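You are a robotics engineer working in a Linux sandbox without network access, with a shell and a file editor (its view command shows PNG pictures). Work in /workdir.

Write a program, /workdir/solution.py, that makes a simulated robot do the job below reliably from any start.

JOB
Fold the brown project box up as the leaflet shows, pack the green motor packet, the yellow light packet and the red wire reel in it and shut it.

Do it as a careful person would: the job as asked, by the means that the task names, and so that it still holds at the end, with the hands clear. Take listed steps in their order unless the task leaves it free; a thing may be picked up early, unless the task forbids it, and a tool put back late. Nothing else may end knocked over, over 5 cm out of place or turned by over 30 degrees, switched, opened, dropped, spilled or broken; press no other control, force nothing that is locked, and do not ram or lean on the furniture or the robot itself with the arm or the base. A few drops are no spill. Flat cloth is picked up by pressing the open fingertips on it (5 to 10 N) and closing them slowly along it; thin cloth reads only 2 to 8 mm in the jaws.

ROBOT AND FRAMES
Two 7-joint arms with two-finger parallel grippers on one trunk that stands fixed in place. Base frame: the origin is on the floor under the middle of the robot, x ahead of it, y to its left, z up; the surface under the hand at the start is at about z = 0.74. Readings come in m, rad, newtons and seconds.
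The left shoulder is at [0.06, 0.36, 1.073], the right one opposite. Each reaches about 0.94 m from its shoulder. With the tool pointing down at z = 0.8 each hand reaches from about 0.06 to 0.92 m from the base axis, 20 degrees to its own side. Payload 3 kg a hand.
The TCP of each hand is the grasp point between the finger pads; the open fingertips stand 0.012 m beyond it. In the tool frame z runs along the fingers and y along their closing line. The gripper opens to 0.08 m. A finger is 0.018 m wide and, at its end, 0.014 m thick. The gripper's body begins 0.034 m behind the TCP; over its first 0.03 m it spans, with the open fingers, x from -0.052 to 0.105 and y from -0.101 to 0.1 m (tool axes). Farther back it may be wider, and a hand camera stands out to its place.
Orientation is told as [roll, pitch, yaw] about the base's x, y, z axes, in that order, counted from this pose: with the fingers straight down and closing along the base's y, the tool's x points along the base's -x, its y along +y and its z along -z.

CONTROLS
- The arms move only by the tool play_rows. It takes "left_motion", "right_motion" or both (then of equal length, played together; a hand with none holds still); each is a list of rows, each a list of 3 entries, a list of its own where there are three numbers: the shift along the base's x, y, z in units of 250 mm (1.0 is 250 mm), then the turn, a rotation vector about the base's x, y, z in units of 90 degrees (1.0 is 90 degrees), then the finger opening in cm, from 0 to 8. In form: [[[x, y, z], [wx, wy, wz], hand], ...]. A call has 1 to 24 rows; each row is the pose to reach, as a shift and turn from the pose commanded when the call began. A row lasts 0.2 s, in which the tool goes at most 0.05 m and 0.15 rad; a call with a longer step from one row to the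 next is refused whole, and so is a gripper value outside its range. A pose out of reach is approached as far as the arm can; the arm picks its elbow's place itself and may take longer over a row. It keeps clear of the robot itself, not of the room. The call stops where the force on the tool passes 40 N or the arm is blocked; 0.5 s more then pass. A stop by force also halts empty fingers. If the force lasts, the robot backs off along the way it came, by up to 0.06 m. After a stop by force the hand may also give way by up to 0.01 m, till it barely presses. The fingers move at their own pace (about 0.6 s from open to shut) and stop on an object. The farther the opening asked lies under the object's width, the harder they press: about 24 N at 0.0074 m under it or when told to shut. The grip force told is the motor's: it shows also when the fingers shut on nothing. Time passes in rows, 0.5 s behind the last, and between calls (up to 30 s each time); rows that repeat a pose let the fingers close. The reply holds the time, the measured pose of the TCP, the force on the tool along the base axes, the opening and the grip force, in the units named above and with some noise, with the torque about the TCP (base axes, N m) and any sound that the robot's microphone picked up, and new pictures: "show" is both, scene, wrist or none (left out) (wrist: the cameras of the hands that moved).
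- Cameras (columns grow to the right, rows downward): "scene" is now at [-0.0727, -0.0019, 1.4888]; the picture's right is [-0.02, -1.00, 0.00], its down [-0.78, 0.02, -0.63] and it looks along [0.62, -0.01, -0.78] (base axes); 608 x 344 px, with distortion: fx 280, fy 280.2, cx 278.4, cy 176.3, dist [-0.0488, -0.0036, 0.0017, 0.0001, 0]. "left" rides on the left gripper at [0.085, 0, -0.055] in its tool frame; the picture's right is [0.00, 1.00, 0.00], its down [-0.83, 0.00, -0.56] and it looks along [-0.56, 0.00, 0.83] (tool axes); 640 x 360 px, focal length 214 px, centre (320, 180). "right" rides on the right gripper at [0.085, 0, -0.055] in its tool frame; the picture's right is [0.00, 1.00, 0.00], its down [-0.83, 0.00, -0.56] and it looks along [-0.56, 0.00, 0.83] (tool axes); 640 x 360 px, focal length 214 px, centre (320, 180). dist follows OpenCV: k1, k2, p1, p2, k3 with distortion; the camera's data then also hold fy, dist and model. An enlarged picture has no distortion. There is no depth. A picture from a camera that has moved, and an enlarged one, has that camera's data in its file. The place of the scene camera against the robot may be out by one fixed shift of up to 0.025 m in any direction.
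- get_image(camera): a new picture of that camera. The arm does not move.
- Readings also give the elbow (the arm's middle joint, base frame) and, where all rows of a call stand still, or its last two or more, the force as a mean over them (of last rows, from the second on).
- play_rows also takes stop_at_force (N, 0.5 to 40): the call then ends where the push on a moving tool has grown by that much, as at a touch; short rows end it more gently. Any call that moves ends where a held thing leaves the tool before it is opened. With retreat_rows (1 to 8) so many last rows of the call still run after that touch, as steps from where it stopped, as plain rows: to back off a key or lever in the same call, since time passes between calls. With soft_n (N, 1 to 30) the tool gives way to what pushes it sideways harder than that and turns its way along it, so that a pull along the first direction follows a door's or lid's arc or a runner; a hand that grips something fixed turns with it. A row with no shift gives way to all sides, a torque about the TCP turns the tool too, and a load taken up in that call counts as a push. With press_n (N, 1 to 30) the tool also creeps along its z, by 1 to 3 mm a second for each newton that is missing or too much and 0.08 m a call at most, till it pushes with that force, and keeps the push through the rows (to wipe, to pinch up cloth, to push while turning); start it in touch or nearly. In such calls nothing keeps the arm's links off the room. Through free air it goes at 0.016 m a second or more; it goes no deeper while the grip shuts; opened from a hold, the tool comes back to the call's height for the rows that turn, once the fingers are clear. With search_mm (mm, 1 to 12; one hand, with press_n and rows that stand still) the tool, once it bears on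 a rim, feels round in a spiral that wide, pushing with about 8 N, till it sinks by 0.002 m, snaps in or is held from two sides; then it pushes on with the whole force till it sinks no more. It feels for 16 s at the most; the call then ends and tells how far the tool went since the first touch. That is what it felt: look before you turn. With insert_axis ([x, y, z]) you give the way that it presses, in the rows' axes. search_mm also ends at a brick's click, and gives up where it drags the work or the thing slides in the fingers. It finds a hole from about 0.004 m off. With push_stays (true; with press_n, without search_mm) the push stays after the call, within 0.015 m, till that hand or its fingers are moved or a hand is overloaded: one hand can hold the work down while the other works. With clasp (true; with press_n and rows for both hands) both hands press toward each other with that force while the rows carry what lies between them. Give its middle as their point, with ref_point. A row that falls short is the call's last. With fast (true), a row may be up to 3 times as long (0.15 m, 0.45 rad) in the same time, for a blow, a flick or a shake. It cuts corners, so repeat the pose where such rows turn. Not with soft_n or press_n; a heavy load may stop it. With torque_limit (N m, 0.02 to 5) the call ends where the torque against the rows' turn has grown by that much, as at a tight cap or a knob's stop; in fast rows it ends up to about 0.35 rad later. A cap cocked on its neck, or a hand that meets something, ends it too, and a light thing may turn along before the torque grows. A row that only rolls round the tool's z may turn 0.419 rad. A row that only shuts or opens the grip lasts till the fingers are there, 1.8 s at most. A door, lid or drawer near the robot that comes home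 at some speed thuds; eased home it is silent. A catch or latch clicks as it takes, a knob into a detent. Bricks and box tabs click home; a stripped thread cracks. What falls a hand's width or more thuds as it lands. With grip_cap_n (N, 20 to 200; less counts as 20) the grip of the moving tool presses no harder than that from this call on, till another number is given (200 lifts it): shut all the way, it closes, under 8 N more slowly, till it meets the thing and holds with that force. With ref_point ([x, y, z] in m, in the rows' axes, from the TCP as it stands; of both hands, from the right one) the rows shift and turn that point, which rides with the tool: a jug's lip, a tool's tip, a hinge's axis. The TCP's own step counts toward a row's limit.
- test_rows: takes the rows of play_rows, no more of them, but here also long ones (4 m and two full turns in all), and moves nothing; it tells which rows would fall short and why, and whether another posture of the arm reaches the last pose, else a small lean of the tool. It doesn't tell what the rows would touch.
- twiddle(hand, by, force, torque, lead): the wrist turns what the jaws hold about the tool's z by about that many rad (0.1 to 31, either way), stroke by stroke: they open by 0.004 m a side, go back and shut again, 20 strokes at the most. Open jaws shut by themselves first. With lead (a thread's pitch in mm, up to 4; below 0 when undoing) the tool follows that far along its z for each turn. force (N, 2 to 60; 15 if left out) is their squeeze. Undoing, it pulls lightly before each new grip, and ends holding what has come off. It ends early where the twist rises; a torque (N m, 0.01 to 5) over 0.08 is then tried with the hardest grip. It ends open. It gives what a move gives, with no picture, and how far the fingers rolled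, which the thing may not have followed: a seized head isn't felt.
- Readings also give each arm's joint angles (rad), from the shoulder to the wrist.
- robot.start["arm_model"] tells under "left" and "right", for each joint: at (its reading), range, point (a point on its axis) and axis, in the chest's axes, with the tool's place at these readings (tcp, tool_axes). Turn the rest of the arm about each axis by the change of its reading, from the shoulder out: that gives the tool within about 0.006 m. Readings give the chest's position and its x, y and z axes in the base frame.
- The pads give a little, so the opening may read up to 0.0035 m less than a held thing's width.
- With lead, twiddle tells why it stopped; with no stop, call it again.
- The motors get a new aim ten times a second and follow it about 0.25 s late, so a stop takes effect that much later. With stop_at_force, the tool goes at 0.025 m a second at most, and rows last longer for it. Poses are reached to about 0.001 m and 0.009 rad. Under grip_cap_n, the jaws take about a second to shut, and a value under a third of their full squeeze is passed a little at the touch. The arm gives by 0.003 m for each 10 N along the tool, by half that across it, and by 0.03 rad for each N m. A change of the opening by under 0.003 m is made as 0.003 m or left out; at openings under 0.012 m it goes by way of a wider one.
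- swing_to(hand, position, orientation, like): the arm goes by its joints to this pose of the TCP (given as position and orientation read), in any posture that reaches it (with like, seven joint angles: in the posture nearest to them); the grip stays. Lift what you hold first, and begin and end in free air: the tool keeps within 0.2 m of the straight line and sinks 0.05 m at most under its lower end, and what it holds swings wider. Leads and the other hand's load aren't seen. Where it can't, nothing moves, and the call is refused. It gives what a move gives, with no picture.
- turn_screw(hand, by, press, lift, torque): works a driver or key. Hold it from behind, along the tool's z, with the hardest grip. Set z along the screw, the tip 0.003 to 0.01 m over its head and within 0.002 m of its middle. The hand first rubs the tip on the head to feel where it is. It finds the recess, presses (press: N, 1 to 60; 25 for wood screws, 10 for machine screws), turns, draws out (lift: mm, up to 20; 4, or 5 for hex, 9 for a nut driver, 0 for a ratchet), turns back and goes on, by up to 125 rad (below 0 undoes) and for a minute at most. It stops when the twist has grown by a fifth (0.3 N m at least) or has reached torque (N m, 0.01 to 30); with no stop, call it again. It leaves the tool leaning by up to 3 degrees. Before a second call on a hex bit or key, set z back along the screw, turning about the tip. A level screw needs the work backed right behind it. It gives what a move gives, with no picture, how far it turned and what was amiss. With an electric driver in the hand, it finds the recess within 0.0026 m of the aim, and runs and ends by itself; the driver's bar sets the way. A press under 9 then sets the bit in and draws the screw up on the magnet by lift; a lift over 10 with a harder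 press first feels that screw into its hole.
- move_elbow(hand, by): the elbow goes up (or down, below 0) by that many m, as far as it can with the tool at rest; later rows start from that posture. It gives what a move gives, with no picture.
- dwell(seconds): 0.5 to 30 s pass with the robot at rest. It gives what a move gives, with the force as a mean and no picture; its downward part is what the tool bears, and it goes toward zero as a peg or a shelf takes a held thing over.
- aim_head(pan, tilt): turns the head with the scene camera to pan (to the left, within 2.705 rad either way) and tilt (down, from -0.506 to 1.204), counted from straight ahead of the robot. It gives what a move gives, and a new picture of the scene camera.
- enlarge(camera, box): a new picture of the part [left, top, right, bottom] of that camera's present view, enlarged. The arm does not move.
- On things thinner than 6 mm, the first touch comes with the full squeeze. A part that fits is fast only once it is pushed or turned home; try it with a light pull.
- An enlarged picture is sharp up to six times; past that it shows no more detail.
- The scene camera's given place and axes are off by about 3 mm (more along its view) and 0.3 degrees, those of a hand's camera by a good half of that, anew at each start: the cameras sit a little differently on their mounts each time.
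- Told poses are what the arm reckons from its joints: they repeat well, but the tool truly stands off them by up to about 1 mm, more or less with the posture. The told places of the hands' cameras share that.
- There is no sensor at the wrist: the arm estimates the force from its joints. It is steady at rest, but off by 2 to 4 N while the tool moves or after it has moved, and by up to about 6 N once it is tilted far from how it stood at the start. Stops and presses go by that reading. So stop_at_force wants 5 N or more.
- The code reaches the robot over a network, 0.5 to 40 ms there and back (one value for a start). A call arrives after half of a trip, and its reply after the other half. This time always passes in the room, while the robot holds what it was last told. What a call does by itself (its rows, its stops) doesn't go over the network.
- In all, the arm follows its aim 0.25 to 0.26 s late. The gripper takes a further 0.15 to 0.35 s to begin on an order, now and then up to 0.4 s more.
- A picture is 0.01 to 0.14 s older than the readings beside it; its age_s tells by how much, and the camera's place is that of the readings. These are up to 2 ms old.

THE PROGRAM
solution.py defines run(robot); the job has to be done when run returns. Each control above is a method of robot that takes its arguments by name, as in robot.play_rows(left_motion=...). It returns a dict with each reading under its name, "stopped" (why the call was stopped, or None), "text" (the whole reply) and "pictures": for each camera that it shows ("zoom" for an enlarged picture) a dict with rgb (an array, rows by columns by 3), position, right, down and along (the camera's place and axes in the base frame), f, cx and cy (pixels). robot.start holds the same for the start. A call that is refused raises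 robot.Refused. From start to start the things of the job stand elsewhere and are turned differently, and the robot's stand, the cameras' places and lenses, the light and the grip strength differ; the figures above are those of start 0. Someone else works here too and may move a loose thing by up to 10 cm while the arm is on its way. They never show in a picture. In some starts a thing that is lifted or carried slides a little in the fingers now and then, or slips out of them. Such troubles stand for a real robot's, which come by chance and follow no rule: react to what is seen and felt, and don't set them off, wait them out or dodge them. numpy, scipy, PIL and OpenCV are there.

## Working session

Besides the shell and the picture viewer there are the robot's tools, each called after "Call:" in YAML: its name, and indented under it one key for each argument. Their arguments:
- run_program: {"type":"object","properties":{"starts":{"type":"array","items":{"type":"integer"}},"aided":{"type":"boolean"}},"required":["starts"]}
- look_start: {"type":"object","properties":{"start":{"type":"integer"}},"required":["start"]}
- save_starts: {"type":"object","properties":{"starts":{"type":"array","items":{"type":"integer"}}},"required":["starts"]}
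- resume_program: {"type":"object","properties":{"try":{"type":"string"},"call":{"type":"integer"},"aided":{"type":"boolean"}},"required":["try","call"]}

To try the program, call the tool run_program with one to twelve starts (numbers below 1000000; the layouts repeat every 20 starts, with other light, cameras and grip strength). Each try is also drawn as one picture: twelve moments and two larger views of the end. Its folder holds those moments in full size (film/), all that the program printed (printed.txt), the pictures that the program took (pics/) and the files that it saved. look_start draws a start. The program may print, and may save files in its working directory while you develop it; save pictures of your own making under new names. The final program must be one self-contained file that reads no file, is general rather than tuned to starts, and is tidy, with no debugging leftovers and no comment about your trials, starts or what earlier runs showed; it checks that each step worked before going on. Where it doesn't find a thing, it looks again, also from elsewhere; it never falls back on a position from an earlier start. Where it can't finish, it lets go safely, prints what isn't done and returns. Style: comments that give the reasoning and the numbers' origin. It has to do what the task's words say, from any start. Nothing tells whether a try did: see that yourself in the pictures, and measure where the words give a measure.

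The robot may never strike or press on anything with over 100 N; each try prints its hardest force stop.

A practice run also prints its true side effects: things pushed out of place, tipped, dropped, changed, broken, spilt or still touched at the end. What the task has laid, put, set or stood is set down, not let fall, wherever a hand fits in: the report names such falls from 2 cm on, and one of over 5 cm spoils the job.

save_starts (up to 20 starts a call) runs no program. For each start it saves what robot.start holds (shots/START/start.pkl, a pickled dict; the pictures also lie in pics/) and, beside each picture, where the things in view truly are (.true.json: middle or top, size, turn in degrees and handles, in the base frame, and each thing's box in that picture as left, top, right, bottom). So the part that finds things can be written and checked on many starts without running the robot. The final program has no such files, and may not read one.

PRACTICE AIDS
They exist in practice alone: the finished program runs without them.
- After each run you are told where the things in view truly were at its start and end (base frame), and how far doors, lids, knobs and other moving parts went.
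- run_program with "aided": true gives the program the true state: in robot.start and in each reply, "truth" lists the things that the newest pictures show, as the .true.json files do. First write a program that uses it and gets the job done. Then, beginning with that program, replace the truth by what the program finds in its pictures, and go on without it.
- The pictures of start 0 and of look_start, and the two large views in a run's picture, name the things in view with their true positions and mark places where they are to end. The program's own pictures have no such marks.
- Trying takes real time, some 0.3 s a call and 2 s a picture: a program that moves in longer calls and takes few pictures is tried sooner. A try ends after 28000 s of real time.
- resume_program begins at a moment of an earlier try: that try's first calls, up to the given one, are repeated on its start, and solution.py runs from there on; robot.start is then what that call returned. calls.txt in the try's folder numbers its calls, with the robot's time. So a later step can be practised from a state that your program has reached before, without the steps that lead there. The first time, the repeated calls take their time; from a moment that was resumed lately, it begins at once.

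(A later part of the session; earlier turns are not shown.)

```bash
cd /workdir && cat src/g_fold*
```

```text
# ---------------------------------------------------------------- folding

END = {-1: 'near ', 1: 'far '}
CREEP = 11          # s; a crease that is kept bent goes on setting, with a time constant of 4 s
# A finger has to pass over the table and still meet the card's 3 mm edge, and its height is only
# known to 1 mm: so each try takes another.
CLEAR = (0.9, 1.4, 0.4, 1.1, 0.7)


def outer_face(angle, radius):
    """(distance beyond the crease, height) of a point on the outside of a panel at this angle."""
    return radius * unit(angle) + 1.5 * unit(angle - 90) + [0, 1.5]


class Folder(Bench):
    """The leaflet's steps. Each looks at what it has done and tells whether that will do; where
    a crease only falls a little short, each further try is content with a little less."""

    def press_edge(self, hand, pose, length, number):
        """Slides the finger along the table onto a panel's edge till it lags by 4.4 mm: with these
        10 N the edge rises with it by friction. Returns how much farther out the edge was felt.

        pose(u, z) puts the lower edge of the finger's back u beyond the crease and z over the table."""
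        low = CLEAR[number % len(CLEAR)]
        outward, felt = pose(1, 0).p - pose(0, 0).p, 0.0
        self.arms.move(hand, [pose(length + u, low + z) for u, z in (
            (8, 6), (8, 3), (8, 1.5), (7, 0.7), (5, 0.3), (2, 0), (0, 0), (-2, 0), (-4, 0), (-6, 0))])
        for _ in range(3):
            excess = self.arms.lag(hand) @ outward - 4.4
            if abs(excess) < 0.9:
                break
            # A quarter of any push goes into the hand that holds the box.
            before, felt = felt, max(-5, felt + np.clip(excess / 0.75, -5, 5))
            self.arms.move(hand, [pose(length - 6 + u, low) for u in ((before + felt) / 2, felt)])
        return felt

    def fold_side(self, end, number):
        name = END[end] + 'side'
        self.hold('left', 0, 112, 22)

        def pose(u, z):
            return self.box.pose(end * (89 + u), 28, z, 90, ly=-15, ref=(-end * BACK, -HALF))
        self.arms.travel(62, right=pose(50, 14))
        if self.angles.get(name, 0) < 12:
            # A first lift by the edge leaves a gap under it. The finger keeps its pressure as the arm
            # is stiffer upward than sideways: it cuts the arc by up to 9.5 mm.
            felt = self.press_edge('right', pose, 42, number)
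            self.arms.move('right', [pose(42 * cosd(a) - cut + felt, 0.4 + 40 * sind(a)) for a, cut in (
                (3, 6), (7, 6.5), (12, 7.5), (18, 8.5), (25, 9.5), (32, 9.5), (40, 8.5), (46, 7.5))]
                + [pose(44 + felt, 25), pose(48 + max(felt, 0), 12)])
            self.follow()
        # The finger goes into that gap and pushes the side over by its face, 10 mm below the edge.
        # The ears' roots meet the floor at 145 degrees. An aim of 164 presses on with 15 N, which
        # gains the 148 that leave the side upright, and bends the ears back a little. Drawn in for
        # the near side, the arm stands 2 mm lower, which is worth 4 degrees.
        self.arms.move('right', [pose(*row) for row in ((47, 4.5), (44, 2.5), (39, 2.5), (36, 3.5))]
                       + [pose(42 * cosd(a) - 4, 42 * sind(a) - 8.6) for a in (25, 37, 50, 62)] + [pose(7, 31.4)]
                       + [pose(*outer_face(a, 32)) for a in (95, 110, 125, 138, 148, 154, 160, 162 + 2 * end)])
        self.arms.wait(CREEP)
        self.arms.move('right', [pose(*outer_face(a, 32)) for a in (120, 95)] + [pose(25, 34), pose(35, 60)])
        self.step_aside('right')
        self.angles.update({END[end] + 'front ear': -12, END[end] + 'back ear': -12})
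        self.look(name)
        return self.angles[name] > 84 - 2 * number

    def fold_ear(self, end, wall, number):
        """wall: -1 for the front, 1 for the back."""
        name, hand = END[end] + ('front ear' if wall < 0 else 'back ear'), 'right' if wall < 0 else 'left'
        if wall < 0:
            self.hold('left', 0, 112, 22)
        else:
            self.hold_front()

        def push(a, o=20, off=0):
            """The outer finger on the outside of the ear, 40 mm from its crease. Pushed low, the
            ear doesn't take its side along."""
            clear = 1.5 + off + BACK / 2 * abs(cosd(a)) + HALF * abs(sind(a))
            x, y = [91, 53] + 40 * unit(a + 90) + clear * unit(a)
            return self.box.pose(end * (x - BACK / 2 - o / 2), wall * y, 7, ACROSS[hand], o)

        def inner(x, y, z, o):
            """The inner finger's pad at x."""
            return self.box.pose(end * (x + o / 2), wall * y, z, ACROSS[hand], o)
        if wall < 0 and self.angles[END[end] + 'side'] > 90:
            # A side that leans inward would run the ear's tip into a slot of the floor: it is eased back.
            self.arms.travel(62, **{hand: inner(74, 20, 30, 50)})
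            self.arms.move(hand, [inner(x, 20, 30, 50) for x in (80, 84, 87, 90, 90, 90, 80, 74)])
            self.angles[END[end] + 'side'] = 88
        self.arms.travel(62, **{hand: push(0, 50, 30)})
        self.arms.move(hand, [push(0, 50, 12), push(0, 50), push(15, 44), push(30, 36), push(45, 28)]
                       + [push(a) for a in (60, 78, 96, 114, 128, 100)])
        # Then the fingers slide on astride the side and pinch the ear toward it, to 155 degrees.
        self.arms.move(hand, [inner(*row) for row in (
            (30, 75, 12, 20), (35, 102, 20, 40), (58, 104, 24, 56), (58, 85, 24, 56), (58, 65, 24, 56),
            (56, 45, 24, 56), (60, 26, 24, 50), (66, 25, 24, 36), (70, 25, 24, 20), (70, 25, 24, 20))])
        self.arms.wait(6)
        # They leave along the ear's own arc, so as not to drag the side out of true.
        self.arms.move(hand, [inner(*row) for row in ((60, 28, 24, 30), (50, 45, 24, 41), (48, 70, 24, 46), (48, 70, 60, 46))])
        self.step_aside(hand)
        self.angles[name] = 90
        self.look(name)
        return self.angles[name] > 78 - 4 * number

    def raise_front_wall(self, number):
        """The front wall, its top and the inner wall rise as one flap, 88 mm long."""
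        self.hold('left', 0, 30, 17)

        def pose(u, z, roll=0):
            """The hand rolls back as the flap rises, or its body would meet it."""
            return self.box.pose(0, -56.6 - u, z, 0, ly=-roll, ref=(0, BACK))
        self.arms.travel(62, right=pose(96.4, 14))
        if self.angles.get('front wall', 0) < 8:
            felt = self.press_edge('right', pose, 88.4, number)
            self.arms.move('right', [pose((83.4 + felt + min(a, 15) / 8) * cosd(a), 0.4 + 84.4 * sind(a), max(0, a - 15) / 2)
                                     for a in (2, 4, 7, 11, 15, 20, 26, 32, 39)])
            self.arms.wait(4)
            self.arms.move('right', [pose(84, 45, 10), pose(96, 35, 6), pose(96, 8)])
            self.follow()
        # The ears don't stop this wall, and past upright it would wedge the sides apart.
        self.arms.move('right', [pose(94, 4), pose(92.5, 2.4), pose(85.5, 1.9), pose(82.5, 2.4)] + [
            pose(*radius * unit(a), min(a / 1.5, 12 + a / 4)) for a, radius in (
                (5, 81), (12, 80), (20, 79), (30, 77), (42, 74), (54, 71), (66, 68), (78, 66), (90, 64))])
        self.arms.wait(6)
        self.arms.move('right', [pose(45, 60, 28), pose(80, 55, 20)])
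        self.step_aside('right')
        self.angles.update({'wall top': 10, 'inner wall': 0})
        self.look('front wall')
        return self.angles['front wall'] > 35

    def roll_front_wall(self, number):
        """Rolls the inner wall over the ears and presses its two tabs into the floor's slots."""
        self.hold('left', 0, 82, 28)

        def leading(y, z, back=BACK):
            return self.box.pose(0, y, z, 0, 40, ly=-22, ref=(0, 20 + back))

        def curled(wall, curl):
            """On the inner wall, 29 mm out, where the wall top takes 0.56 of the curl."""
            u, z = 43 * unit(wall) + 6.9 * unit(wall + 0.56 * curl) + outer_face(wall + curl, 29)
            return leading(-56.6 - u, z)

        def astride(o, z, roll=0):
            """The outer pad on the front wall."""
            return self.box.pose(0, -58.6, z - o * sind(roll), 0, o, ly=-roll, ref=(0, -o / 2))

        def above(z, o=0):
            return self.box.pose(0, -53, z, 0, o)
        self.arms.travel(70, right=moved(curled(30, 10), y=-15))
        self.arms.move('right', [curled(*row) for row in (
            (30, 10), (45, 12), (60, 14), (72, 16), (82, 20), (88, 30), (90, 45), (90, 58))])
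        # The leading finger's tip takes the inner wall down into the box...
        self.arms.move('right', [leading(y, z, 0) for y, z in ((-27, 59), (-24, 54), (-23, 49), (-23, 44), (-24, 39), (-26, 34))])
        self.angles.update({'front wall': 90, 'wall top': 70, 'inner wall': 60})
        # ...where the other hand has to make room for this one to come upright.
        self.release(back=100)
        # The tabs are longer than the wall is high: the pinch drags the inner wall up as it closes.
        self.arms.move('right', [astride(*row) for row in (
            (40, 29, 16), (40, 23, 9), (37, 17, 3), (36, 10), (32, 7), (26, 7), (26, 7), (21, 9), (21, 9), (16, 11),
            (16, 11), (12, 13), (12, 13), (8, 14), (8, 14), (0, 14), (0, 14), (0, 14))], pinching=True)
        self.arms.move('right', [astride(0, z) for z in (12, 10, 8, 6, 4.5, 3, 2, 1, 0, 0, 0, 3, 5)], pinching=True)
        # The shut fingers then press on the wall top, 8 mm too deep, for 24 N.
        self.arms.move('right', [above(6, 30)] * 3 + [above(25, 30), above(60, 30)] + [above(60)] * 3, pinching=True)
        self.arms.move('right', [above(z) for z in (54, 51, 49, 47, 45, 43, 41, 39, 38, 38, 38)])
        self.arms.move('right', [above(z) for z in (42, 48, 62)])
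        if self.arms.clicks < 2:
            self.step_aside('right')
            self.look('front wall')
            return False
        self.angles.update({'front wall': 90, 'wall top': 88, 'inner wall': 91})
        self.angles.update({end + name: 90 for end in END.values() for name in ('side', 'front ear')})
        self.locked = {name for name in self.angles if 'back' not in name}
        return True

    def raise_back_wall(self, number):
        """The back wall, the lid and its flap rise as one, 180 mm long."""
        self.hold_front()

        def pose(u, z, roll=0):
            return self.box.pose(0, 56.6 + u, z, 0, ly=roll, ref=(0, -BACK))

        def under(wall, lid, press=0):
            """The flap's edge lies 12 mm up the finger's back, which is pressed into it by `press`."""
            slope = wall + lid
            roll = np.clip(0.6 * (slope - 6), 0, 33)
            return pose(*43 * unit(wall) + outer_face(slope, 137.7 + felt - press) - 12 * unit(max(slope, 90 - roll)), roll)
        wall, lid, felt = self.angles.get('back wall', 0), self.angles.get('lid', 0), 0
        if wall + lid < 6:
            self.arms.travel(62, left=pose(188.7, 14))
            felt = self.press_edge('left', pose, 180.7, number)
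            self.arms.move('left', [pose((175.2 + felt) * cosd(a), 0.4 + 176 * sind(a), max(0, a - 12) / 2)
                                    for a in (1, 2, 4, 7, 11, 15, 20, 26, 32)])
            self.arms.wait(4)
            self.arms.move('left', [pose(165, 80, 10), pose(182, 60, 6), pose(192, 30), pose(192, 10)])
            self.follow()
            wall, lid = 0, 6
        else:
            self.arms.travel(190, left=under(wall, lid, -25))
        # The card doesn't slide on the finger, so the finger's path decides which crease bends. Left
        # to itself, the lid's crease would take half as much as the wall's.
        self.arms.move('left', [under(wall, lid, press) for press in (-8, -2, 1, 3)]
                       + [under(wall + t * (85 - wall), lid + 6 + 30 * t, 3 - 3 * t) for t in np.linspace(0, 1, 14)])
        self.arms.wait(6)
        self.arms.move('left', [under(85 - 45 * t, lid + 36 - 30 * t) for t in (0.25, 0.5, 0.75, 1, 1.2)])
        self.step_aside('left')
        self.angles.update({'back wall': 47, 'lid': 20})
        self.look('lid', 'back wall')
        return self.angles['back wall'] > 36 - 2 * number

    def riding(self, name, angles, point, turn, o, tilt=0):
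        """The pose of a hand that lies along the flat lid with its fingertips' middle at `point`, closes
        across it and points at its crease, and is then folded up with that panel."""
        R, t = folded({**self.angles, **angles})[name]
        return Pose(self.box.place(R @ point + t),
                    self.box.R @ R @ about('x', -90) @ about('y', tilt) @ about('z', turn) @ DOWN, o)

    def fold_wing(self, end, number):
        """The wings don't guide themselves into the box, so they have to stay past upright."""
        name = END[end] + 'wing'
        self.hold_front()
        wall, lid, wing = (self.angles.get(crease, 0) for crease in ('back wall', 'lid', name))

        def gripping(a, o, back=0):
            point = [end * (106 + back * sind(22)), 162 + back * cosd(22), 1.5]
            return self.riding(name, {name: a}, point, 90 * end - 90, o, 22 * end)

        def pinch(u, z, drawn=1, back=0):
            """The front pad's corner u beyond the crease and z over the lid's back, the rear pad's behind
            the lid, which is `drawn` forward. The hand leans out by 33 degrees, so that it clears the flap."""
            across = np.clip(min(u + 28, 2 * u + 42), 0, 42)
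            roll, o = np.degrees(np.arctan2(across / cosd(33), z)), np.hypot(across / cosd(33), z)
            x, y = [84.7 + u - across / 2, 179] + HALF * cosd(roll) * unit(-33) + back * unit(57)
            q, full = (self.riding('lid', {'back wall': wall + 16 * share, 'lid': lid + 9 * share},
                                   [end * x, y, z / 2 - HALF * sind(roll)], end * roll - 180, o, 33 * end) for share in (drawn, 1))
            return q._replace(R=full.R)
        if end < 0:
            # Here the hand points along the forearm, where the wrist may flip, unless the elbow is low.
            self.step_aside('left')
            self.arms.call('move_elbow', hand='left', by=1.22 - self.arms.readings['left_elbow'][2])
        beside = self.box.pose(end * 140, 200, 125, -90, 50)
        self.arms.travel(70, left=beside)
        if wing < 40:
            # The lid gives way to a push, but not to a twist.
            self.arms.move('left', [gripping(wing, 50, back) for back in (45, 20, 0)] + [gripping(wing, 0)])
            self.arms.move('left', [gripping(a, 0) for a in np.linspace(wing, 102, 15)], pinching=True)
            self.arms.wait(4)
            self.arms.move('left', [gripping(a, 0) for a in (88, 74, 60)], pinching=True)
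            self.arms.move('left', [gripping(60, 26)] * 3 + [gripping(60, 26, back) for back in (15, 45)], pinching=True)
        # The flap is in the way of more, so a pinch has to do the rest. A push on the wing's face would draw the
        # lid off the rear finger: till past upright the pad pushes the wing's edge, 36 mm out. As that doesn't
        # slide on it, the pad follows its arc; else it would drag the box along.
        self.arms.move('left', [pinch(30, 35, -0.5, back) for back in (45, 20, 0)] + [pinch(30, 35, drawn) for drawn in (0, 0.5, 1)])
        path = [(18, 35.3), (10.5, 38.7), (4, 40.2), (-3, 40.3), (-9, 38.8), (-13.5, 35.7), (-16.5, 31), (-18, 25), (-19.5, 18),
                (-21 - number, 12.2)]
        self.arms.move('left', [pinch(*row) for row in finer(path, 2) + path[-1:] * 3], pinching=True)
        self.arms.wait(CREEP)
        self.arms.move('left', [pinch(*row) for row in (
            (-18, 18), (-13, 28), (-5, 37), (8, 40), (20, 37), (20, 37, 0), (20, 37, -0.5), (20, 37, -0.5, 45))] + [beside], pinching=True)
        self.step_aside('left')
        self.angles[name] = 94
        self.look('lid', 'back wall', name)
        return self.angles[name] > 88 - number

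    def fold_flap(self, number):
        """The flap springs halfway back: against the front wall, that spring will keep the lid shut."""
        self.hold_front()
        wall, flap = self.angles['back wall'], self.angles.get('flap', 0)
        # The lid is drawn back to 40 degrees meanwhile, so that the hand needn't lean so far.
        back = max(wall + self.angles['lid'] - 40, 0)

        def gripping(share, o, rest, out=0):
            """The flap is bent by that share of the way from its angle at `rest` to 94 degrees."""
            return self.riding('flap', {'back wall': wall - share * back, 'flap': rest + share * (94 - rest)},
                               [0, 213 + out, 1.5], 0, o)
        self.arms.travel(190, left=gripping(0, 50, flap, 45))
        self.arms.move('left', [gripping(0, 50, flap, 20), gripping(0, 50, flap), gripping(0, 0, flap)])
        self.arms.move('left', [gripping(share, 0, flap) for share in np.linspace(0, 1, 15)], pinching=True)
        self.arms.wait(CREEP)
        self.arms.move('left', [gripping(share, 0, 55) for share in np.linspace(1, 0, 7)], pinching=True)
        self.arms.move('left', [gripping(0, 30, 55, out) for out in (0, 0, 0, 15, 45)], pinching=True)
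        self.step_aside('left', high=190)
        self.angles['flap'] = 55
        self.look('lid', 'back wall', 'flap')
        return self.angles['flap'] > 40

    def tuck_in(self):
        """The left hand brings the lid down while the right one tucks the flap in."""
        def span(radius, a, roll=37):
            """The leading finger on the lid. The other one, 62 mm behind, is beside the back wall."""
            back = BACK * np.clip((180 - a - roll) / 4, 0, 1)
            return self.box.pose(-22, *on_lid(radius, a), 0, 62, ly=roll, ref=(0, -31 - back))

        def clamp(a, roll=37):
            """As span, with the trailing finger on the back wall, which the lid's spring would push out."""
            return span((0.5 - 62 * cosd(roll) - 1.5 * sind(a)) / cosd(a), a, roll)

        def coming(y, z):
            return self.box.pose(-22, y, z, 0, 62, ly=35, ref=(0, -31 - BACK))

        def tuck(y, z):
            return self.box.pose(36, y, z, 90, 80, ly=-25, ref=(0, HALF))
        self.step_aside('left')
        self.hold_front(-55, -45)
        self.arms.travel(100, left=coming(215, 100))
        self.arms.move('left', [coming(*row) for row in finer([(170, 100), (130, 108), (100, 122), (75, 128)], 3)]
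                       + [span(*row) for row in ((82, 100), (76, 110), (70, 118), (68, 122), (66, 126), (64.5, 130),
                                                 (63, 134), (62.5, 138), (62, 141))] + [clamp(144), clamp(147)])
        self.arms.wait(5)
        self.angles.update({'back wall': 91, 'lid': 55})
        self.release(back=45)
        self.arms.move('right', [tuck(-100, 100)])
        self.look()
        # The fingertips bend the flap in till its edge is past the front wall, and go down with it.
        self.arms.move('right', [tuck(-70, 101), tuck(-59, 101)])
        path = finer([(148, -57, 90), (148, -53, 86), (149, -48, 80), (150, -43, 76), (152, -39.5, 72),
                      (157, -39, 63), (162, -39.5, 56), (166, -41, 55), (169, -44, 55)], 3)
        self.arms.play({'left': [clamp(a + 1) for a, _, _ in path], 'right': [tuck(y, z) for _, y, z in path]})
        self.arms.move('right', [tuck(-52, 56), tuck(-64, 58), tuck(-144, 75)])
        self.arms.move('left', [clamp(172, 35), clamp(174, 32), clamp(175, 30)])
        self.arms.wait(6)
        q = self.arms.aim['left']
        self.arms.move('left', [moved(q, y=y, z=z) for y, z in ((2, 1), (5, 4), (8, 12), (20, 45))])
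        self.step_aside(*SIDE)
        self.angles.update({'back wall': 87, 'lid': 87, 'flap': 90})
        self.look('lid')

    def shut(self, number):
        if self.angles['lid'] < 76:
            self.tuck_in()
        if self.angles['lid'] < 76:
            raise Upset('the lid has sprung open')
        # Nothing stops the lid at the rim, so the fingers press on its edge and the wall top at once.
        q = self.box.pose(0, -47, 0, 90, 80)
        self.arms.travel(75, right=moved(q, z=70))
        self.arms.move('right', [moved(q, z=z) for z in (62, 56, 52, 49, 47, 45, 43, 42)])
        self.arms.wait(CREEP)
        self.arms.move('right', [moved(q, z=z) for z in (44, 47, 52, 70)])
        self.step_aside('right')
        self.look('lid')
        return self.angles['lid'] > 86 - number


def on_lid(radius, a):
    """(Y, Z) on the outside of the lid when the back wall is upright; a is 180 when it is shut."""
    return [56, 43] + outer_face(a, radius)
```

```bash
cd /workdir && cat src/h_job*
```

```text
# ---------------------------------------------------------------- the job

SWEEP = 262         # the turning blank reaches 207 from its middle, a packet 35 from its own; 20 to spare
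# The fingertips' heights. A thing may slip out, and must then fall by less than 50 mm.
GRIP = 4            # over the underside of a thing that they hold
LOW = 38            # for carrying over the other things, which are 20 high, even if it slides by 14
OVER_WALL = 53      # for carrying over the walls, which are 45.5 high


class Job(Folder):
    def __init__(self, robot):
        super().__init__(robot)
        self.top = self.edge = self.room = self.work = None
        self.load = None                # (hand, the thing that it holds, its pose where it took it)

    def floor(self, point):
        """The height of what a thing lies on there: the box's floor or the table."""
        return 3.0 * np.all(abs(self.box.local(point)[:2]) < [89, 56])

    def spot(self, item):
        """Finds the thing with the scene camera: where it last was, or else anywhere on the table."""
        def seek(near, within):
            self.found[item] = find_item(self.close_up(near[None], within), item, near, 1.6 * within, self.floor(near))
            return self.found[item]
        if self.found.get(item) and seek(self.found[item].frame.c, 140):
            return self.found[item]
        self.stand_back()
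        for x, y in ((x, y) for x in (0, 250, -200) for y in (0, 300, -300)):
            if seek(self.box.point(0, MIDDLE) + [x, y, 0], 190):
                return self.found[item]
        raise Upset(f'the {item.name} is not to be seen')

    def survey(self, number):
        self.find_box()
        self.calibrate()
        self.top = TopView(self.picture('scene'))
        self.edge, self.room = self.top.room(self.box, [self.spot(item).frame.c for item in ITEMS])
        # The hands reach out to these lines round the blank, and the near side's finger needs some table.
        lines = np.vstack([[0, MIDDLE] + 245 * unit(np.linspace(-40, 50, 12)).T]
                          + [np.linspace((-60, y), (110, y), 12) for y in (-270, 330)])
        places = self.top.xy[(self.top.xy[..., 0] > self.edge + 150) & (abs(self.top.xy[..., 1] + 50) < 100)]
        room = self.room[tuple(np.moveaxis(self.top.cell(places[:, None] + lines), -1, 0))]
        # Both arms work at ease round x = 500 and y = -40. Where x - y is under 500, the near wing
        # brings the left wrist too close to its shoulder.
        cost = (4 * np.maximum(25 - room.min(1), 0) + np.linalg.norm((places - [500, -40]) * [0.2, 0.1], axis=1)
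                + 2 * np.maximum(500 - places @ [1, -1], 0))
        self.work = Frame(*places[cost.argmin()], 0)
        return True

    def out_of_the_way(self, xy, spare=0):
        """Whether these places are clear of the turning blank and of the finger that raises the lid."""
        x, y = np.moveaxis(xy - self.work.c[:2], -1, 0)
        return ((abs(x) > 85 + spare) | (y < 0) | (y > 335 + spare)) & np.all(
            [np.linalg.norm(xy - frame.point(0, MIDDLE)[:2], axis=-1) > SWEEP + spare for frame in (self.box, self.work)], 0)

    def free_place(self, item, hand, near, allowed):
        """The allowed place on the table nearest to `near` where that hand can set the thing down."""
        xy = self.top.xy
        cost = np.linalg.norm(xy - near[:2], axis=2) + 1000 * ~allowed
        # The hand needs more room behind a thing than beside it: the leaflet stands high.
        cost += 20 * np.maximum(50 - np.minimum(self.room, np.roll(self.room, -20, 0)), 0)
        cost += 20 * np.maximum(self.edge + 45 - xy[..., 0], 0)
        # Pointing down, a hand reaches from 370 to 750 mm from its shoulder with ease.
        cost += 20 * np.maximum(abs(np.linalg.norm(xy - SHOULDER * [1, SIDE[hand]], axis=2) - 560) - 190, 0)
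        for other in set(ITEMS) - {item}:
            cost += 20 * np.maximum(90 - np.linalg.norm(xy - self.found[other].frame.c[:2], axis=2), 0)
        return xy[np.unravel_index(cost.argmin(), cost.shape)]

    def lower(self, hand, q):
        """Goes straight down onto q, feeling its way. Returns by how much it was stopped short."""
        height = self.arms.aim[hand].p[2] - q.p[2]
        touched = self.arms.move(hand, [moved(q, z=z) for z in np.linspace(height, 0, 2 + int(height / 5))[1:]], stop_at_force=8)
        return self.arms.pose(hand).p[2] - q.p[2] if touched else 0

    def grip(self, item, hand, number):
        """Takes the thing across its width, low down: it may slide by 10 mm and still be held."""
        found = self.spot(item)
        self.stand_back(OTHER[hand])

        def over(z):
            # Of the two ways round, the one is taken that has the camera away from the other hand.
            turn = wrap(2 * found.frame.yaw, ACROSS[hand]) / 2 if found.size[0] > found.size[1] else ACROSS[hand]
            floor = self.floor(found.frame.c)
            return Frame(*found.frame.c[:2], turn).pose(0, 0, floor + z, 0, found.size[1] + (9 if floor else 22 - 4 * number))
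        # Someone may move the thing while the hand is on its way, so it looks till nothing has changed.
        for _ in range(4):
            if np.linalg.norm(found.frame.c[:2] - SHOULDER * [1, SIDE[hand]]) > 820:
                raise Upset(f'the {item.name} is out of reach')
            self.arms.travel(70, **{hand: over(62)})
            seen, before = find_item(self.picture(hand), item, found.frame.c, 150, self.floor(found.frame.c)), found
            if not seen:
                self.stand_back(hand)
            found = self.found[item] = seen or self.spot(item)
            if seen and np.linalg.norm(found.frame.c - before.frame.c) < 12:
                break
        else:
            raise Upset(f'the hand does not see the {item.name}')
        self.arms.move(hand, [over(55)] + [over(found.size[2] + 8)] * (not self.floor(found.frame.c)))
        if self.lower(hand, over(GRIP)) > 4:
            raise Upset(f'the fingers came down on the {item.name}')
        for _ in range(2):
            self.arms.move(hand, [self.arms.aim[hand]._replace(o=0)])
        if not -6 < self.arms.pose(hand).o - found.size[1] < 4:
            raise Upset(f'the fingers missed the {item.name}')
        self.load = hand, item, self.arms.aim[hand]

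    def seat(self):
        """Where the load shows in the hand's camera, in mm; a slide down shifts that by as much."""
        hand, item, _ = self.load
        q = self.arms.pose(hand)
        seen = find_item(self.picture(hand), item, q.p, 60, q.p[2] - TABLE - GRIP)
        return (seen.frame.c - q.p)[:2] @ q.R[:2, :2] if seen else np.full(2, 60)

    def lift_over_wall(self, x, y):
        """Raises the load over this place by the box, and sees that it has not slid, or it would catch."""
        hand, _, q = self.load
        seat = self.seat()
        self.arms.travel(LOW, **{hand: moved(q, z=OVER_WALL - GRIP - 3) if self.floor(q.p)
                                 else self.box.pose(x, y, OVER_WALL, ACROSS[hand])})
        if np.linalg.norm(self.seat() - seat) > 4:
            raise Upset('the thing has slid in the fingers')

    def set_down(self, q, high):
        """Takes the load to q, with the fingertips `high` over the table, lets go of it there and rises."""
        hand = self.load[0]
        self.arms.travel(high, **{hand: moved(q, z=TABLE + high - q.p[2])})
        # A thing that has slid touches early, but by less than the fingers' hold on it.
        if self.lower(hand, moved(q, z=-0.5)) > 16:
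            raise Upset('something is in the way')
        self.unload()
        q = self.arms.aim[hand]._replace(o=self.arms.pose(hand).o + 7)
        self.arms.move(hand, [q])
        self.arms.move(hand, [q] + [moved(q, z=z) for z in (5, 20, 55)])

    def unload(self):
        """The thing is to be sought under the hand from now on."""
        (hand, item, _), self.load = self.load, None
        self.found[item] = self.found[item]._replace(frame=Frame(*self.arms.pose(hand).p[:2], 0))

    def let_go(self):
        """What a hand still holds is first put back where it was taken."""
        if self.load and self.arms.pose(self.load[0]).o > 10:
            with suppress(Upset):
                self.set_down(self.load[2], OVER_WALL)
        if self.load:
            self.unload()
        super().let_go()

    def make_room(self, number):
        for item in ITEMS:
            if not self.out_of_the_way(self.spot(item).frame.c[:2]):
                hand = 'left' if self.found[item].frame.c[1] > self.box.point(0, MIDDLE)[1] else 'right'
                self.grip(item, hand, number)
                place = self.free_place(item, hand, self.found[item].frame.c, self.out_of_the_way(self.top.xy, 10))
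                self.set_down(Frame(*place, 0).pose(0, 0, GRIP, ACROSS[hand] / 2), LOW)
        self.stand_back()
        return all(self.out_of_the_way(self.spot(item).frame.c[:2]) for item in ITEMS)

    def turn_blank(self, number):
        """Turns and slides the blank to its work place, squeezed between the backs of two fingers."""
        def hands(slid, turned, x, z):
            yaw = (1 - turned) * self.box.yaw
            middle = slid * self.work.point(0, MIDDLE) + (1 - slid) * self.box.point(0, MIDDLE)
            frame = Frame(*(middle - MIDDLE * about('z', yaw)[:, 1])[:2], yaw)
            return {hand: frame.pose(side * way * (x + BACK), 25 + 10 * side, z, ACROSS[hand], ly=12 * side, ref=(0, HALF * side))
                    for hand, side in SIDE.items()}

        def eased(steps):
            """Shares from 0 to 1 that set off and end gently, so that the arms keep in step."""
            return (1 - cosd(np.linspace(0, 180, 3 + int(steps))[1:])) / 2

        def play(rows):
            self.arms.play({hand: [hands(*row)[hand] for row in rows] for hand in SIDE})
        self.look()
        way = 1 if self.box.yaw > 0 else -1
        self.arms.travel(90, **hands(0, 0, 143, 20))
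        self.look()
        # The sides' edges lie at 131.5. Pressed in by 3.5 mm each and raised a little, they don't slip.
        low = CLEAR[number % len(CLEAR)]
        play([(0, 0, 143, 8), (0, 0, 143, 3), (0, 0, 139, low + 1)] + [(0, 0, x, low) for x in (135, 132, 130, 128)])
        # It slides first, so that the corners sweep where there is room.
        distance = np.linalg.norm(self.box.point(0, MIDDLE) - self.work.point(0, MIDDLE))
        play([(0, 0, 128, 2), (0, 0, 128, 4)] + [(share, 0, 128, 4) for share in eased(distance / 10)])
        play([(1, share, 128, 4) for share in eased(abs(self.box.yaw) / 5)])
        play([(1, 1, x, z) for x, z in ((128, 2.5), (128, 1.5), (132, 1.5), (138, 2.5), (138, 70))])
        self.box = self.work
        self.step_aside(*SIDE)
        self.look()
        return abs(self.box.yaw) < 7 and np.linalg.norm(self.box.c - self.work.c) < 12 + 4 * number

    def in_front(self, xy, spare=0):
        """Whether these places lie before the front wall, with room for the right hand's fingers."""
        return (xy - self.box.c[:2]) @ self.box.R[:2, 1] < -95 - spare

    def bring_round(self, number):
        """Once the lid is up it bars the left hand's way, so all things go to the right one's side."""
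        self.release()
        for item in ITEMS:
            if not self.in_front(self.spot(item).frame.c[:2]):
                self.grip(item, 'left', number)
                place = self.free_place(item, 'left', self.box.point(item.slot[0], -120), self.in_front(self.top.xy, 20))
                self.lift_over_wall(item.slot[0], 100)
                self.set_down(Frame(*place, 0).pose(0, 0, GRIP, ACROSS['left']), OVER_WALL)
                self.step_aside('left')
        self.step_aside('right')
        self.look()
        return all(self.in_front(self.spot(item).frame.c[:2]) for item in ITEMS)

    def packed(self, item, slack):
        """Whether the thing lies flat in its slot."""
        self.step_aside('right')
        self.look()
        frame, size = self.spot(item)
        return size == item.size and np.linalg.norm(frame.c - self.box.point(*item.slot)) < slack

    def pack(self, item, number):
        self.release()
        if not self.packed(item, 7 + 3 * number):
            self.grip(item, 'right', number)
            self.lift_over_wall(item.slot[0], -100)
            self.look()
            self.set_down(self.box.pose(*item.slot, 3 + GRIP, ACROSS['right']), OVER_WALL)
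            return self.packed(item, 7 + 3 * number)
        return True

    def check_packing(self, number):
        return all(self.floor(self.spot(item).frame.c) or self.pack(item, number) for item in ITEMS)

    def steps(self):
        """(what, step, the creases that it moves), in the leaflet's order."""
        yield 'find the blank and the things', self.survey
        yield 'clear the table round the blank', self.make_room
        yield 'turn the blank', self.turn_blank
        for end in (1, -1):
            yield f'fold the {END[end]}side', partial(self.fold_side, end), END[end] + 'side'
        for end in END:
            yield f'fold the {END[end]}front ear', partial(self.fold_ear, end, -1), END[end] + 'side', END[end] + 'front ear'
        yield 'raise the front wall', self.raise_front_wall, 'front wall'
        yield 'lock the front wall', self.roll_front_wall, 'front wall', 'wall top', 'inner wall'
        for end in END:
            yield f'fold the {END[end]}back ear', partial(self.fold_ear, end, 1), END[end] + 'back ear'
        yield 'bring the things round to the front', self.bring_round
        yield 'raise the back wall', self.raise_back_wall, 'lid', 'back wall'
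        for end in END:
            yield f'fold the {END[end]}wing', partial(self.fold_wing, end), 'lid', 'back wall', END[end] + 'wing'
        yield 'fold the flap', self.fold_flap, 'lid', 'back wall', 'flap'
        for item in ITEMS:
            yield f'pack the {item.name}', partial(self.pack, item)
        yield 'see that all is packed', self.check_packing
        yield 'shut the box', self.shut, 'lid', 'back wall'


def run(robot):
    job = Job(robot)
    steps = list(job.steps())
    try:
        while steps:
            job.attempt(*steps[0])
            steps.pop(0)
    except GiveUp:
        print('Not done: ' + '; '.join(step[0] for step in steps) + '.')
        job.let_go()
    try:
        job.stand_back()
    except Upset as trouble:
        print(f'The hands could not stand back: {trouble}.')
```

```bash
cd /workdir && cat src/e_arms* src/f_bench*
```

```text
# ---------------------------------------------------------------- the arms

TIP = 12.0          # the fingertips stand this far beyond the TCP
HALF = 8.7          # half a finger's width
BACK = 13.7         # from a finger's pad to its back
SIDE = {'left': 1, 'right': -1}
OTHER = {'left': 'right', 'right': 'left'}
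ACROSS = {'left': -90, 'right': 90}     # closing along X, the camera away from the other hand
SHOULDER = np.array([60, 360])          # the left one's x and y
# From the arm model: a hand's joints at its own side of the table, with the elbow 160 mm out.
ELBOW_OUT = np.radians([-89, 30, 87, 149, -50, 41, -51])


def heading(hand, R):
    """A tool's turn about the vertical, within that wrist's range, and its lean."""
    axis = np.cross([0, 0, -1], R[:, 2])
    lean = matrix(axis * np.arctan2(np.linalg.norm(axis), -R[2, 2]) / max(np.linalg.norm(axis), 1e-9))
    x = -(lean.T @ R)[:, 0]
    return wrap(np.degrees(np.arctan2(x[1], x[0])), -80 * SIDE[hand]), lean


def tcp(q):
    return q.p - TIP * q.R[:, 2]


class Arms:
    """Plays lists of poses. `aim` is what each hand was last told: where it presses on
    something, it lags behind that by 1 mm for each 2 to 3 N."""

    def __init__(self, robot):
        self.robot, self.readings = robot, dict(robot.start)
        self.aim = {hand: self.pose(hand) for hand in SIDE}
        self.clicks, self.cramped = 0, set()

    def call(self, control, **arguments):
        try:
            reply = getattr(self.robot, control)(**arguments)
        except self.robot.Refused as refusal:
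            raise Upset(f'{control} was refused: {refusal}')
        self.readings.update(reply)
        self.clicks += sum(line.count('click') for line in reply['text'].split('\n') if line.startswith('heard'))
        return reply

    def wait(self, seconds):
        self.call('dwell', seconds=seconds)

    def pose(self, hand):
        R = Rotation.from_euler('xyz', self.readings[hand + '_orientation']).as_matrix() @ DOWN
        return Pose(1000 * np.array(self.readings[hand + '_position']) + TIP * R[:, 2], R,
                    1000 * self.readings[hand + '_opening'])

    def lag(self, hand):
        return self.pose(hand).p - self.aim[hand].p

    def sync(self, hand):
        self.aim[hand] = self.pose(hand)._replace(o=self.aim[hand].o)

    def rows(self, ways):
        """The hands' ways, cut into equally many rows of at most 40 mm and 0.13 rad."""
        rows = {hand: [self.aim[hand]] for hand in ways}
        for k in range(max(map(len, ways.values()))):
            legs = {hand: (rows[hand][-1], way[min(k, len(way) - 1)]) for hand, way in ways.items()}
            count = 1 + int(max(max(np.linalg.norm(b.p - a.p) / 40.01, np.linalg.norm(rotvec(b.R @ a.R.T)) / 0.13)
                                for a, b in legs.values()))
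            for hand, (a, b) in legs.items():
                rows[hand] += [Pose(a.p + t * (b.p - a.p), matrix(t * rotvec(b.R @ a.R.T)) @ a.R, b.o)
                               for t in np.arange(1, count + 1) / count]
        return {hand: poses[1:] for hand, poses in rows.items()}

    def play(self, ways, pinching=False, **options):
        """Takes each hand through its poses; tells whether a touch that was asked for ended that.

        Card that slides between `pinching` fingers is reported as lost, which is no harm."""
        rows = self.rows(ways)
        while all(rows.values()):
            motions = {hand + '_motion': [[list((tcp(q) - tcp(self.aim[hand])) / 250),
                                           list(rotvec(q.R @ self.aim[hand].R.T) / (np.pi / 2)),
                                           float(np.clip(q.o / 10, 0, 8))] for q in poses[:24]]
                       for hand, poses in rows.items()}
            stop = self.call('play_rows', **motions, **options)['stopped']
            row = re.search(r'row (\d+)', stop or '')
            done = max(int(row[1]), 1) if row else 24
            for hand, poses in rows.items():
                self.aim[hand], rows[hand] = poses[:done][-1], poses[done:]
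                if stop:
                    self.sync(hand)
                elif np.linalg.norm(self.lag(hand)) > 14:
                    self.cramped.add(hand)
                    raise Upset(f'the {hand} hand fell short of its aim')
            for hand in set(SIDE) - set(rows) if stop else ():
                # A stop also takes the push off the hand that holds the box: it is to be renewed.
                rows[hand] = [self.aim[hand]]
                self.sync(hand)
            if stop and 'left the tool' in stop:
                if not pinching:
                    raise Upset('the hand lost what it held')
                rows = self.rows({hand: poses or [self.aim[hand]] for hand, poses in rows.items()})
            elif stop and 'stop_at_force' in options:
                return True
            elif stop:
                raise Upset(stop)
        return False

    def move(self, hand, poses, **options):
        return self.play({hand: poses}, **options)

    def elbow_out(self, hand):
        """How far the elbow stands out to its own side of the line from the shoulder to the hand."""
        shoulder = SHOULDER * [1, SIDE[hand]]
        (x, y), (u, v) = self.pose(hand).p[:2] - shoulder, 1000 * np.array(self.readings[hand + '_elbow'][:2]) - shoulder
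        return SIDE[hand] * (x * v - y * u) / np.hypot(x, y)

    def swing(self, hand, q, share):
        """To q by the joints, that share of the way into the posture with the elbow out."""
        joints = np.array(self.readings[hand + '_joint angles'])
        self.call('swing_to', hand=hand, position=list(tcp(q) / 1000),
                  orientation=list(Rotation.from_matrix(q.R @ DOWN).as_euler('xyz')),
                  like=list(joints + share * (ELBOW_OUT - joints)))
        self.aim[hand] = q._replace(o=self.aim[hand].o)

    def spread(self, hand):
        """Swings the elbow out. At this reach the upper arm stands upright, so it can get there from
        any posture, and short swings keep the hand within some 20 mm of its place."""
        q = Frame(600, 400 * SIDE[hand], 0).pose(0, 0, 240, ACROSS[hand], 80)
        self.travel(100, **{hand: q})
        for share in (1 / 4, 1 / 3, 1 / 2, 1):
            self.swing(hand, q, share)

    def untangle(self, hand):
        """Rows don't get a flipped wrist back. A swing does, from high enough to clear the open lid."""
        self.sync(hand)
        with suppress(Upset):
            self.move(hand, [moved(self.aim[hand], z=max(0, TABLE + 280 - self.aim[hand].p[2]))])
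        self.swing(hand, Frame(450, 400 * SIDE[hand], 0).pose(0, 0, 280, ACROSS[hand]), 1)
        self.cramped.discard(hand)

    def way(self, hand, goal, high):
        """Up to `high` over the table, across, and down to the goal; the wrist turns within its range."""
        start = self.aim[hand]
        (turn, lean), (end_turn, end_lean) = heading(hand, start.R), heading(hand, goal.R)
        a, b = (np.maximum(q.p, [-np.inf, -np.inf, TABLE + high]) for q in (start, goal))
        return [start._replace(p=a)] + [
            Pose(a + t * (b - a), matrix(t * rotvec(end_lean @ lean.T)) @ lean
                 @ about('z', turn + t * (end_turn - turn)) @ DOWN, goal.o) for t in (1 / 3, 2 / 3, 1)] + [goal]

    def travel(self, high, **goals):
        self.play({hand: self.way(hand, goal, high) for hand, goal in goals.items()})
        # In free air a hand can only lag where a stop has changed its aim.
        for hand in goals:
            if np.linalg.norm(self.lag(hand)) > 3:
                self.move(hand, [self.aim[hand]] * 2)
            if np.linalg.norm(self.lag(hand)) > 3:
                self.sync(hand)
                self.move(hand, [goals[hand]])


# ---------------------------------------------------------------- keeping track

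class Bench:
    """What is known of the box and the things, and the looks and holds that keep it true."""

    def __init__(self, robot):
        self.arms = Arms(robot)
        self.fix = {camera: np.zeros(6) for camera in ('scene', *SIDE)}
        self.scene = self.table_hue = None
        self.box = Frame(550, 0, 0)     # only says where to look first: in front of the robot
        self.angles, self.locked = {}, set()
        self.found = {}
        self.held = None                # (hand, spot on the box, the hand's pose, the box's frame)

    def picture(self, camera):
        return View(self.arms.call('get_image', camera=camera)['pictures'][camera], self.fix[camera])

    def close_up(self, points, margin):
        """An enlarged scene picture that holds these points and `margin` mm around them."""
        uv, size = self.scene.project(points, self.fix['scene']), np.array(self.scene.light.shape[::-1])
        half = size * min(0.5, ((np.ptp(uv, axis=0) / 2 + margin * self.scene.scale(points.mean(0))) / size).max())
        middle = np.clip((uv.min(0) + uv.max(0)) / 2, half, size - half)
        box = [int(v) for v in np.r_[middle - half, middle + half]]
        return View(self.arms.call('enlarge', camera='scene', box=box)['pictures']['zoom'], self.fix['scene'])

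    def stand_back(self, *hands):
        """These hands, or both, go where they hide least of the table, higher than the open lid."""
        self.arms.travel(200, **{hand: Frame(450, 400 * SIDE[hand], 0).pose(0, 0, 230, ACROSS[hand], 80)
                                 for hand in hands or SIDE})

    def step_aside(self, *hands, high=70):
        """These hands go to their own sides of the box, out of the camera's and each other's way."""
        x, y, _ = self.box.point(0, MIDDLE)
        places = {hand: Frame(max(x - 20, 430), y, 0).pose(0, 290 * SIDE[hand], 100, ACROSS[hand], 80) for hand in hands}
        self.arms.travel(high, **places)
        # The elbows have to stay out, or the wrists would meet over the box.
        for hand in hands:
            if not 90 < self.arms.elbow_out(hand) < 260:
                self.arms.spread(hand)
                self.arms.travel(100, **{hand: places[hand]})

    def find_box(self, before=None):
        """Seeks the box all over the table. A fold that went amiss lies between its aim and `before`."""
        self.stand_back()
        self.scene = self.picture('scene')
        top = TopView(self.scene)
        guesses = [self.angles]
        if before not in (None, self.angles):
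            guesses += [{name: t * a + (1 - t) * before.get(name, 0) for name, a in self.angles.items()} for t in (0.5, 0)]
        box, share, angles = max(((*top.box(guess, self.box.point(0, MIDDLE)), guess) for guess in guesses), key=lambda fit: fit[1])
        if share < 0.55:
            raise Upset('the box is not to be seen')
        self.table_hue, self.angles = top.table_hue, angles
        self.box = self.box_view(box, 70).place(box, self.angles, self.loose(), (25, 15, 8, 4))[0]

    def calibrate(self):
        """Fits the three cameras' mounts, and the flat blank's place, to five pictures of the blank.

        The scene camera may be out by 25 mm, the hands' by 2 mm; as each hand looks from two
        directions, its own error doesn't pass for a shift of the blank."""
        def scene_picture():
            return 'scene', self.close_up(np.vstack(box_solids(self.box, {})), 40)
        middle = Frame(*self.box.point(0, MIDDLE)[:2], 0)
        views = [scene_picture()]
        for x, y, turn in ((0, 110, 90), (-90, 130, 0)):
            self.arms.travel(220, **{hand: middle.pose(x, side * y, 220, -side * turn, 80) for hand, side in SIDE.items()})
            self.arms.wait(0.5)
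            views += [(hand, self.picture(hand)) for hand in SIDE]
        # A second scene picture shows whether the blank lay still meanwhile.
        self.stand_back()
        views.append(scene_picture())
        first = {camera: 3 + 6 * k for k, camera in enumerate(self.fix)}
        x, shares = align([(view, view.brown, lambda x, k=first[camera]: x[k:k + 6]) for camera, view in views],
                          lambda x: box_solids(Frame(*x[:3]), {}), [*self.box.c[:2], self.box.yaw] + [0] * 18,
                          [30, 30, 5] + [14] * 3 + [0.004] * 3 + ([1.5] * 3 + [0.002] * 3) * 2, (35, 25, 15, 8, 4, 3, 3))
        if shares.min() < 0.45:
            raise Upset('the pictures of the blank disagree')
        self.box = Frame(*x[:3])
        self.fix = {camera: x[k:k + 6] for camera, k in first.items()}

    def loose(self):
        return [name for name in self.angles if name not in self.locked]

    def box_view(self, frame, margin=25):
        return BoxView(self.close_up(np.vstack(box_solids(frame, self.angles)), margin), self.table_hue)

    def look(self, *creases):
        """Takes the box's place, and the angles of these creases, from a close-up."""
        self.follow()
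        seen, box, angles = self.box_view(self.box, 45 if creases else 25), self.box, dict(self.angles)
        for reaches in ((10, 6) if self.held else (20, 10, 6), (4, 3)):
            for name in creases:
                angles = seen.crease(box, angles, name)
            box, share = seen.place(box, angles, self.loose(), reaches)
        # The hands hide much of a box that is being taken hold of. Else it is lost if 20 cm2 are amiss.
        if (creases or not self.held) and (share < 0.35 or seen.misfit(box, angles, slack=4) > 2000):
            raise Upset('the box is not where it was')
        self.angles = angles
        if share >= 0.35:
            self.box = box
            if self.held:
                self.held = (*self.held[:2], self.arms.pose(self.held[0]), box)

    def follow(self):
        """The hand that holds the box gives way by some mm to the other's push, and the box with it."""
        if self.held:
            hand, _, then, box = self.held
            now = self.arms.pose(hand)
            turn = np.degrees(rotvec(now.R @ then.R.T)[2])
            self.box = Frame(*(now.p + about('z', turn) @ (box.c - then.p))[:2], box.yaw + turn)

    def hold(self, hand, x, y, lean, o=80, top=3):
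        """Pins the box with both fingertips on a level face at height `top`.

        The wrist leans away from the other hand's work. An aim 8.5 mm too deep presses with some 24 N."""
        def pose(z):
            return self.box.pose(x, y, top + z, ACROSS[hand], o, ly=lean, ref=(0, HALF * np.sign(lean)))
        spot = (x, y, lean)
        if self.held and self.held[:2] == (hand, spot) and np.linalg.norm(self.arms.pose(hand).p - pose(0).p) < 3:
            return
        self.release()
        self.arms.travel(62, **{hand: pose(14)})
        self.look()
        self.arms.move(hand, [pose(z) for z in (10, 4, 2, 0, -2, -4, -6, -7.5, -8.5, -8.5)])
        if self.arms.lag(hand)[2] < 4:
            raise Upset('the fingers found nothing to hold down')
        self.held = (hand, spot, self.arms.pose(hand), self.box)
        self.look()

    def hold_front(self, y=-52.5, lean=-33):
        """The right hand pins the box by the top of the finished front wall, from Y = -57 to -48."""
        self.hold('right', 0, y, lean, top=46)

    def release(self, back=0):
        """The holding hand eases off, rises and goes `back` to its own side."""
        if self.held:
            self.follow()
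            hand, self.held = self.held[0], None
            q = self.arms.aim[hand]
            self.arms.move(hand, [moved(q, z=z) for z in (2, 5, 8, 12)] + [moved(q, y=SIDE[hand] * back, z=20 + back / 8)])

    def let_go(self):
        """Frees both hands after an upset, the holding one last."""
        holder, self.held = self.held and self.held[0], None
        for hand in sorted(SIDE, key=lambda hand: hand == holder):
            for _ in range(3):
                self.arms.sync(hand)
                q = self.arms.aim[hand]._replace(o=min(80, self.arms.pose(hand).o + 12))
                try:
                    self.arms.move(hand, [q] * 2 + [moved(q, z=z) for z in (3, 10, max(10, TABLE + 110 - q.p[2]))])
                    break
                except Upset:
                    continue
        for hand in sorted(self.arms.cramped):
            with suppress(Upset):
                self.arms.untangle(hand)

    def attempt(self, what, step, *creases, tries=5):
        """Repeats step(number of the try) till it reports that it has worked."""
        upset, before = False, None
        for number in range(tries):
            try:
                if upset:
                    self.let_go()
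                    self.find_box(before)
                    self.look(*creases)
                upset, before = False, dict(self.angles)
                if step(number):
                    return
                print(f'Not yet able to {what}.')
            except Upset as trouble:
                print(f'While trying to {what}: {trouble}.')
                upset = True
        raise GiveUp(what)
```

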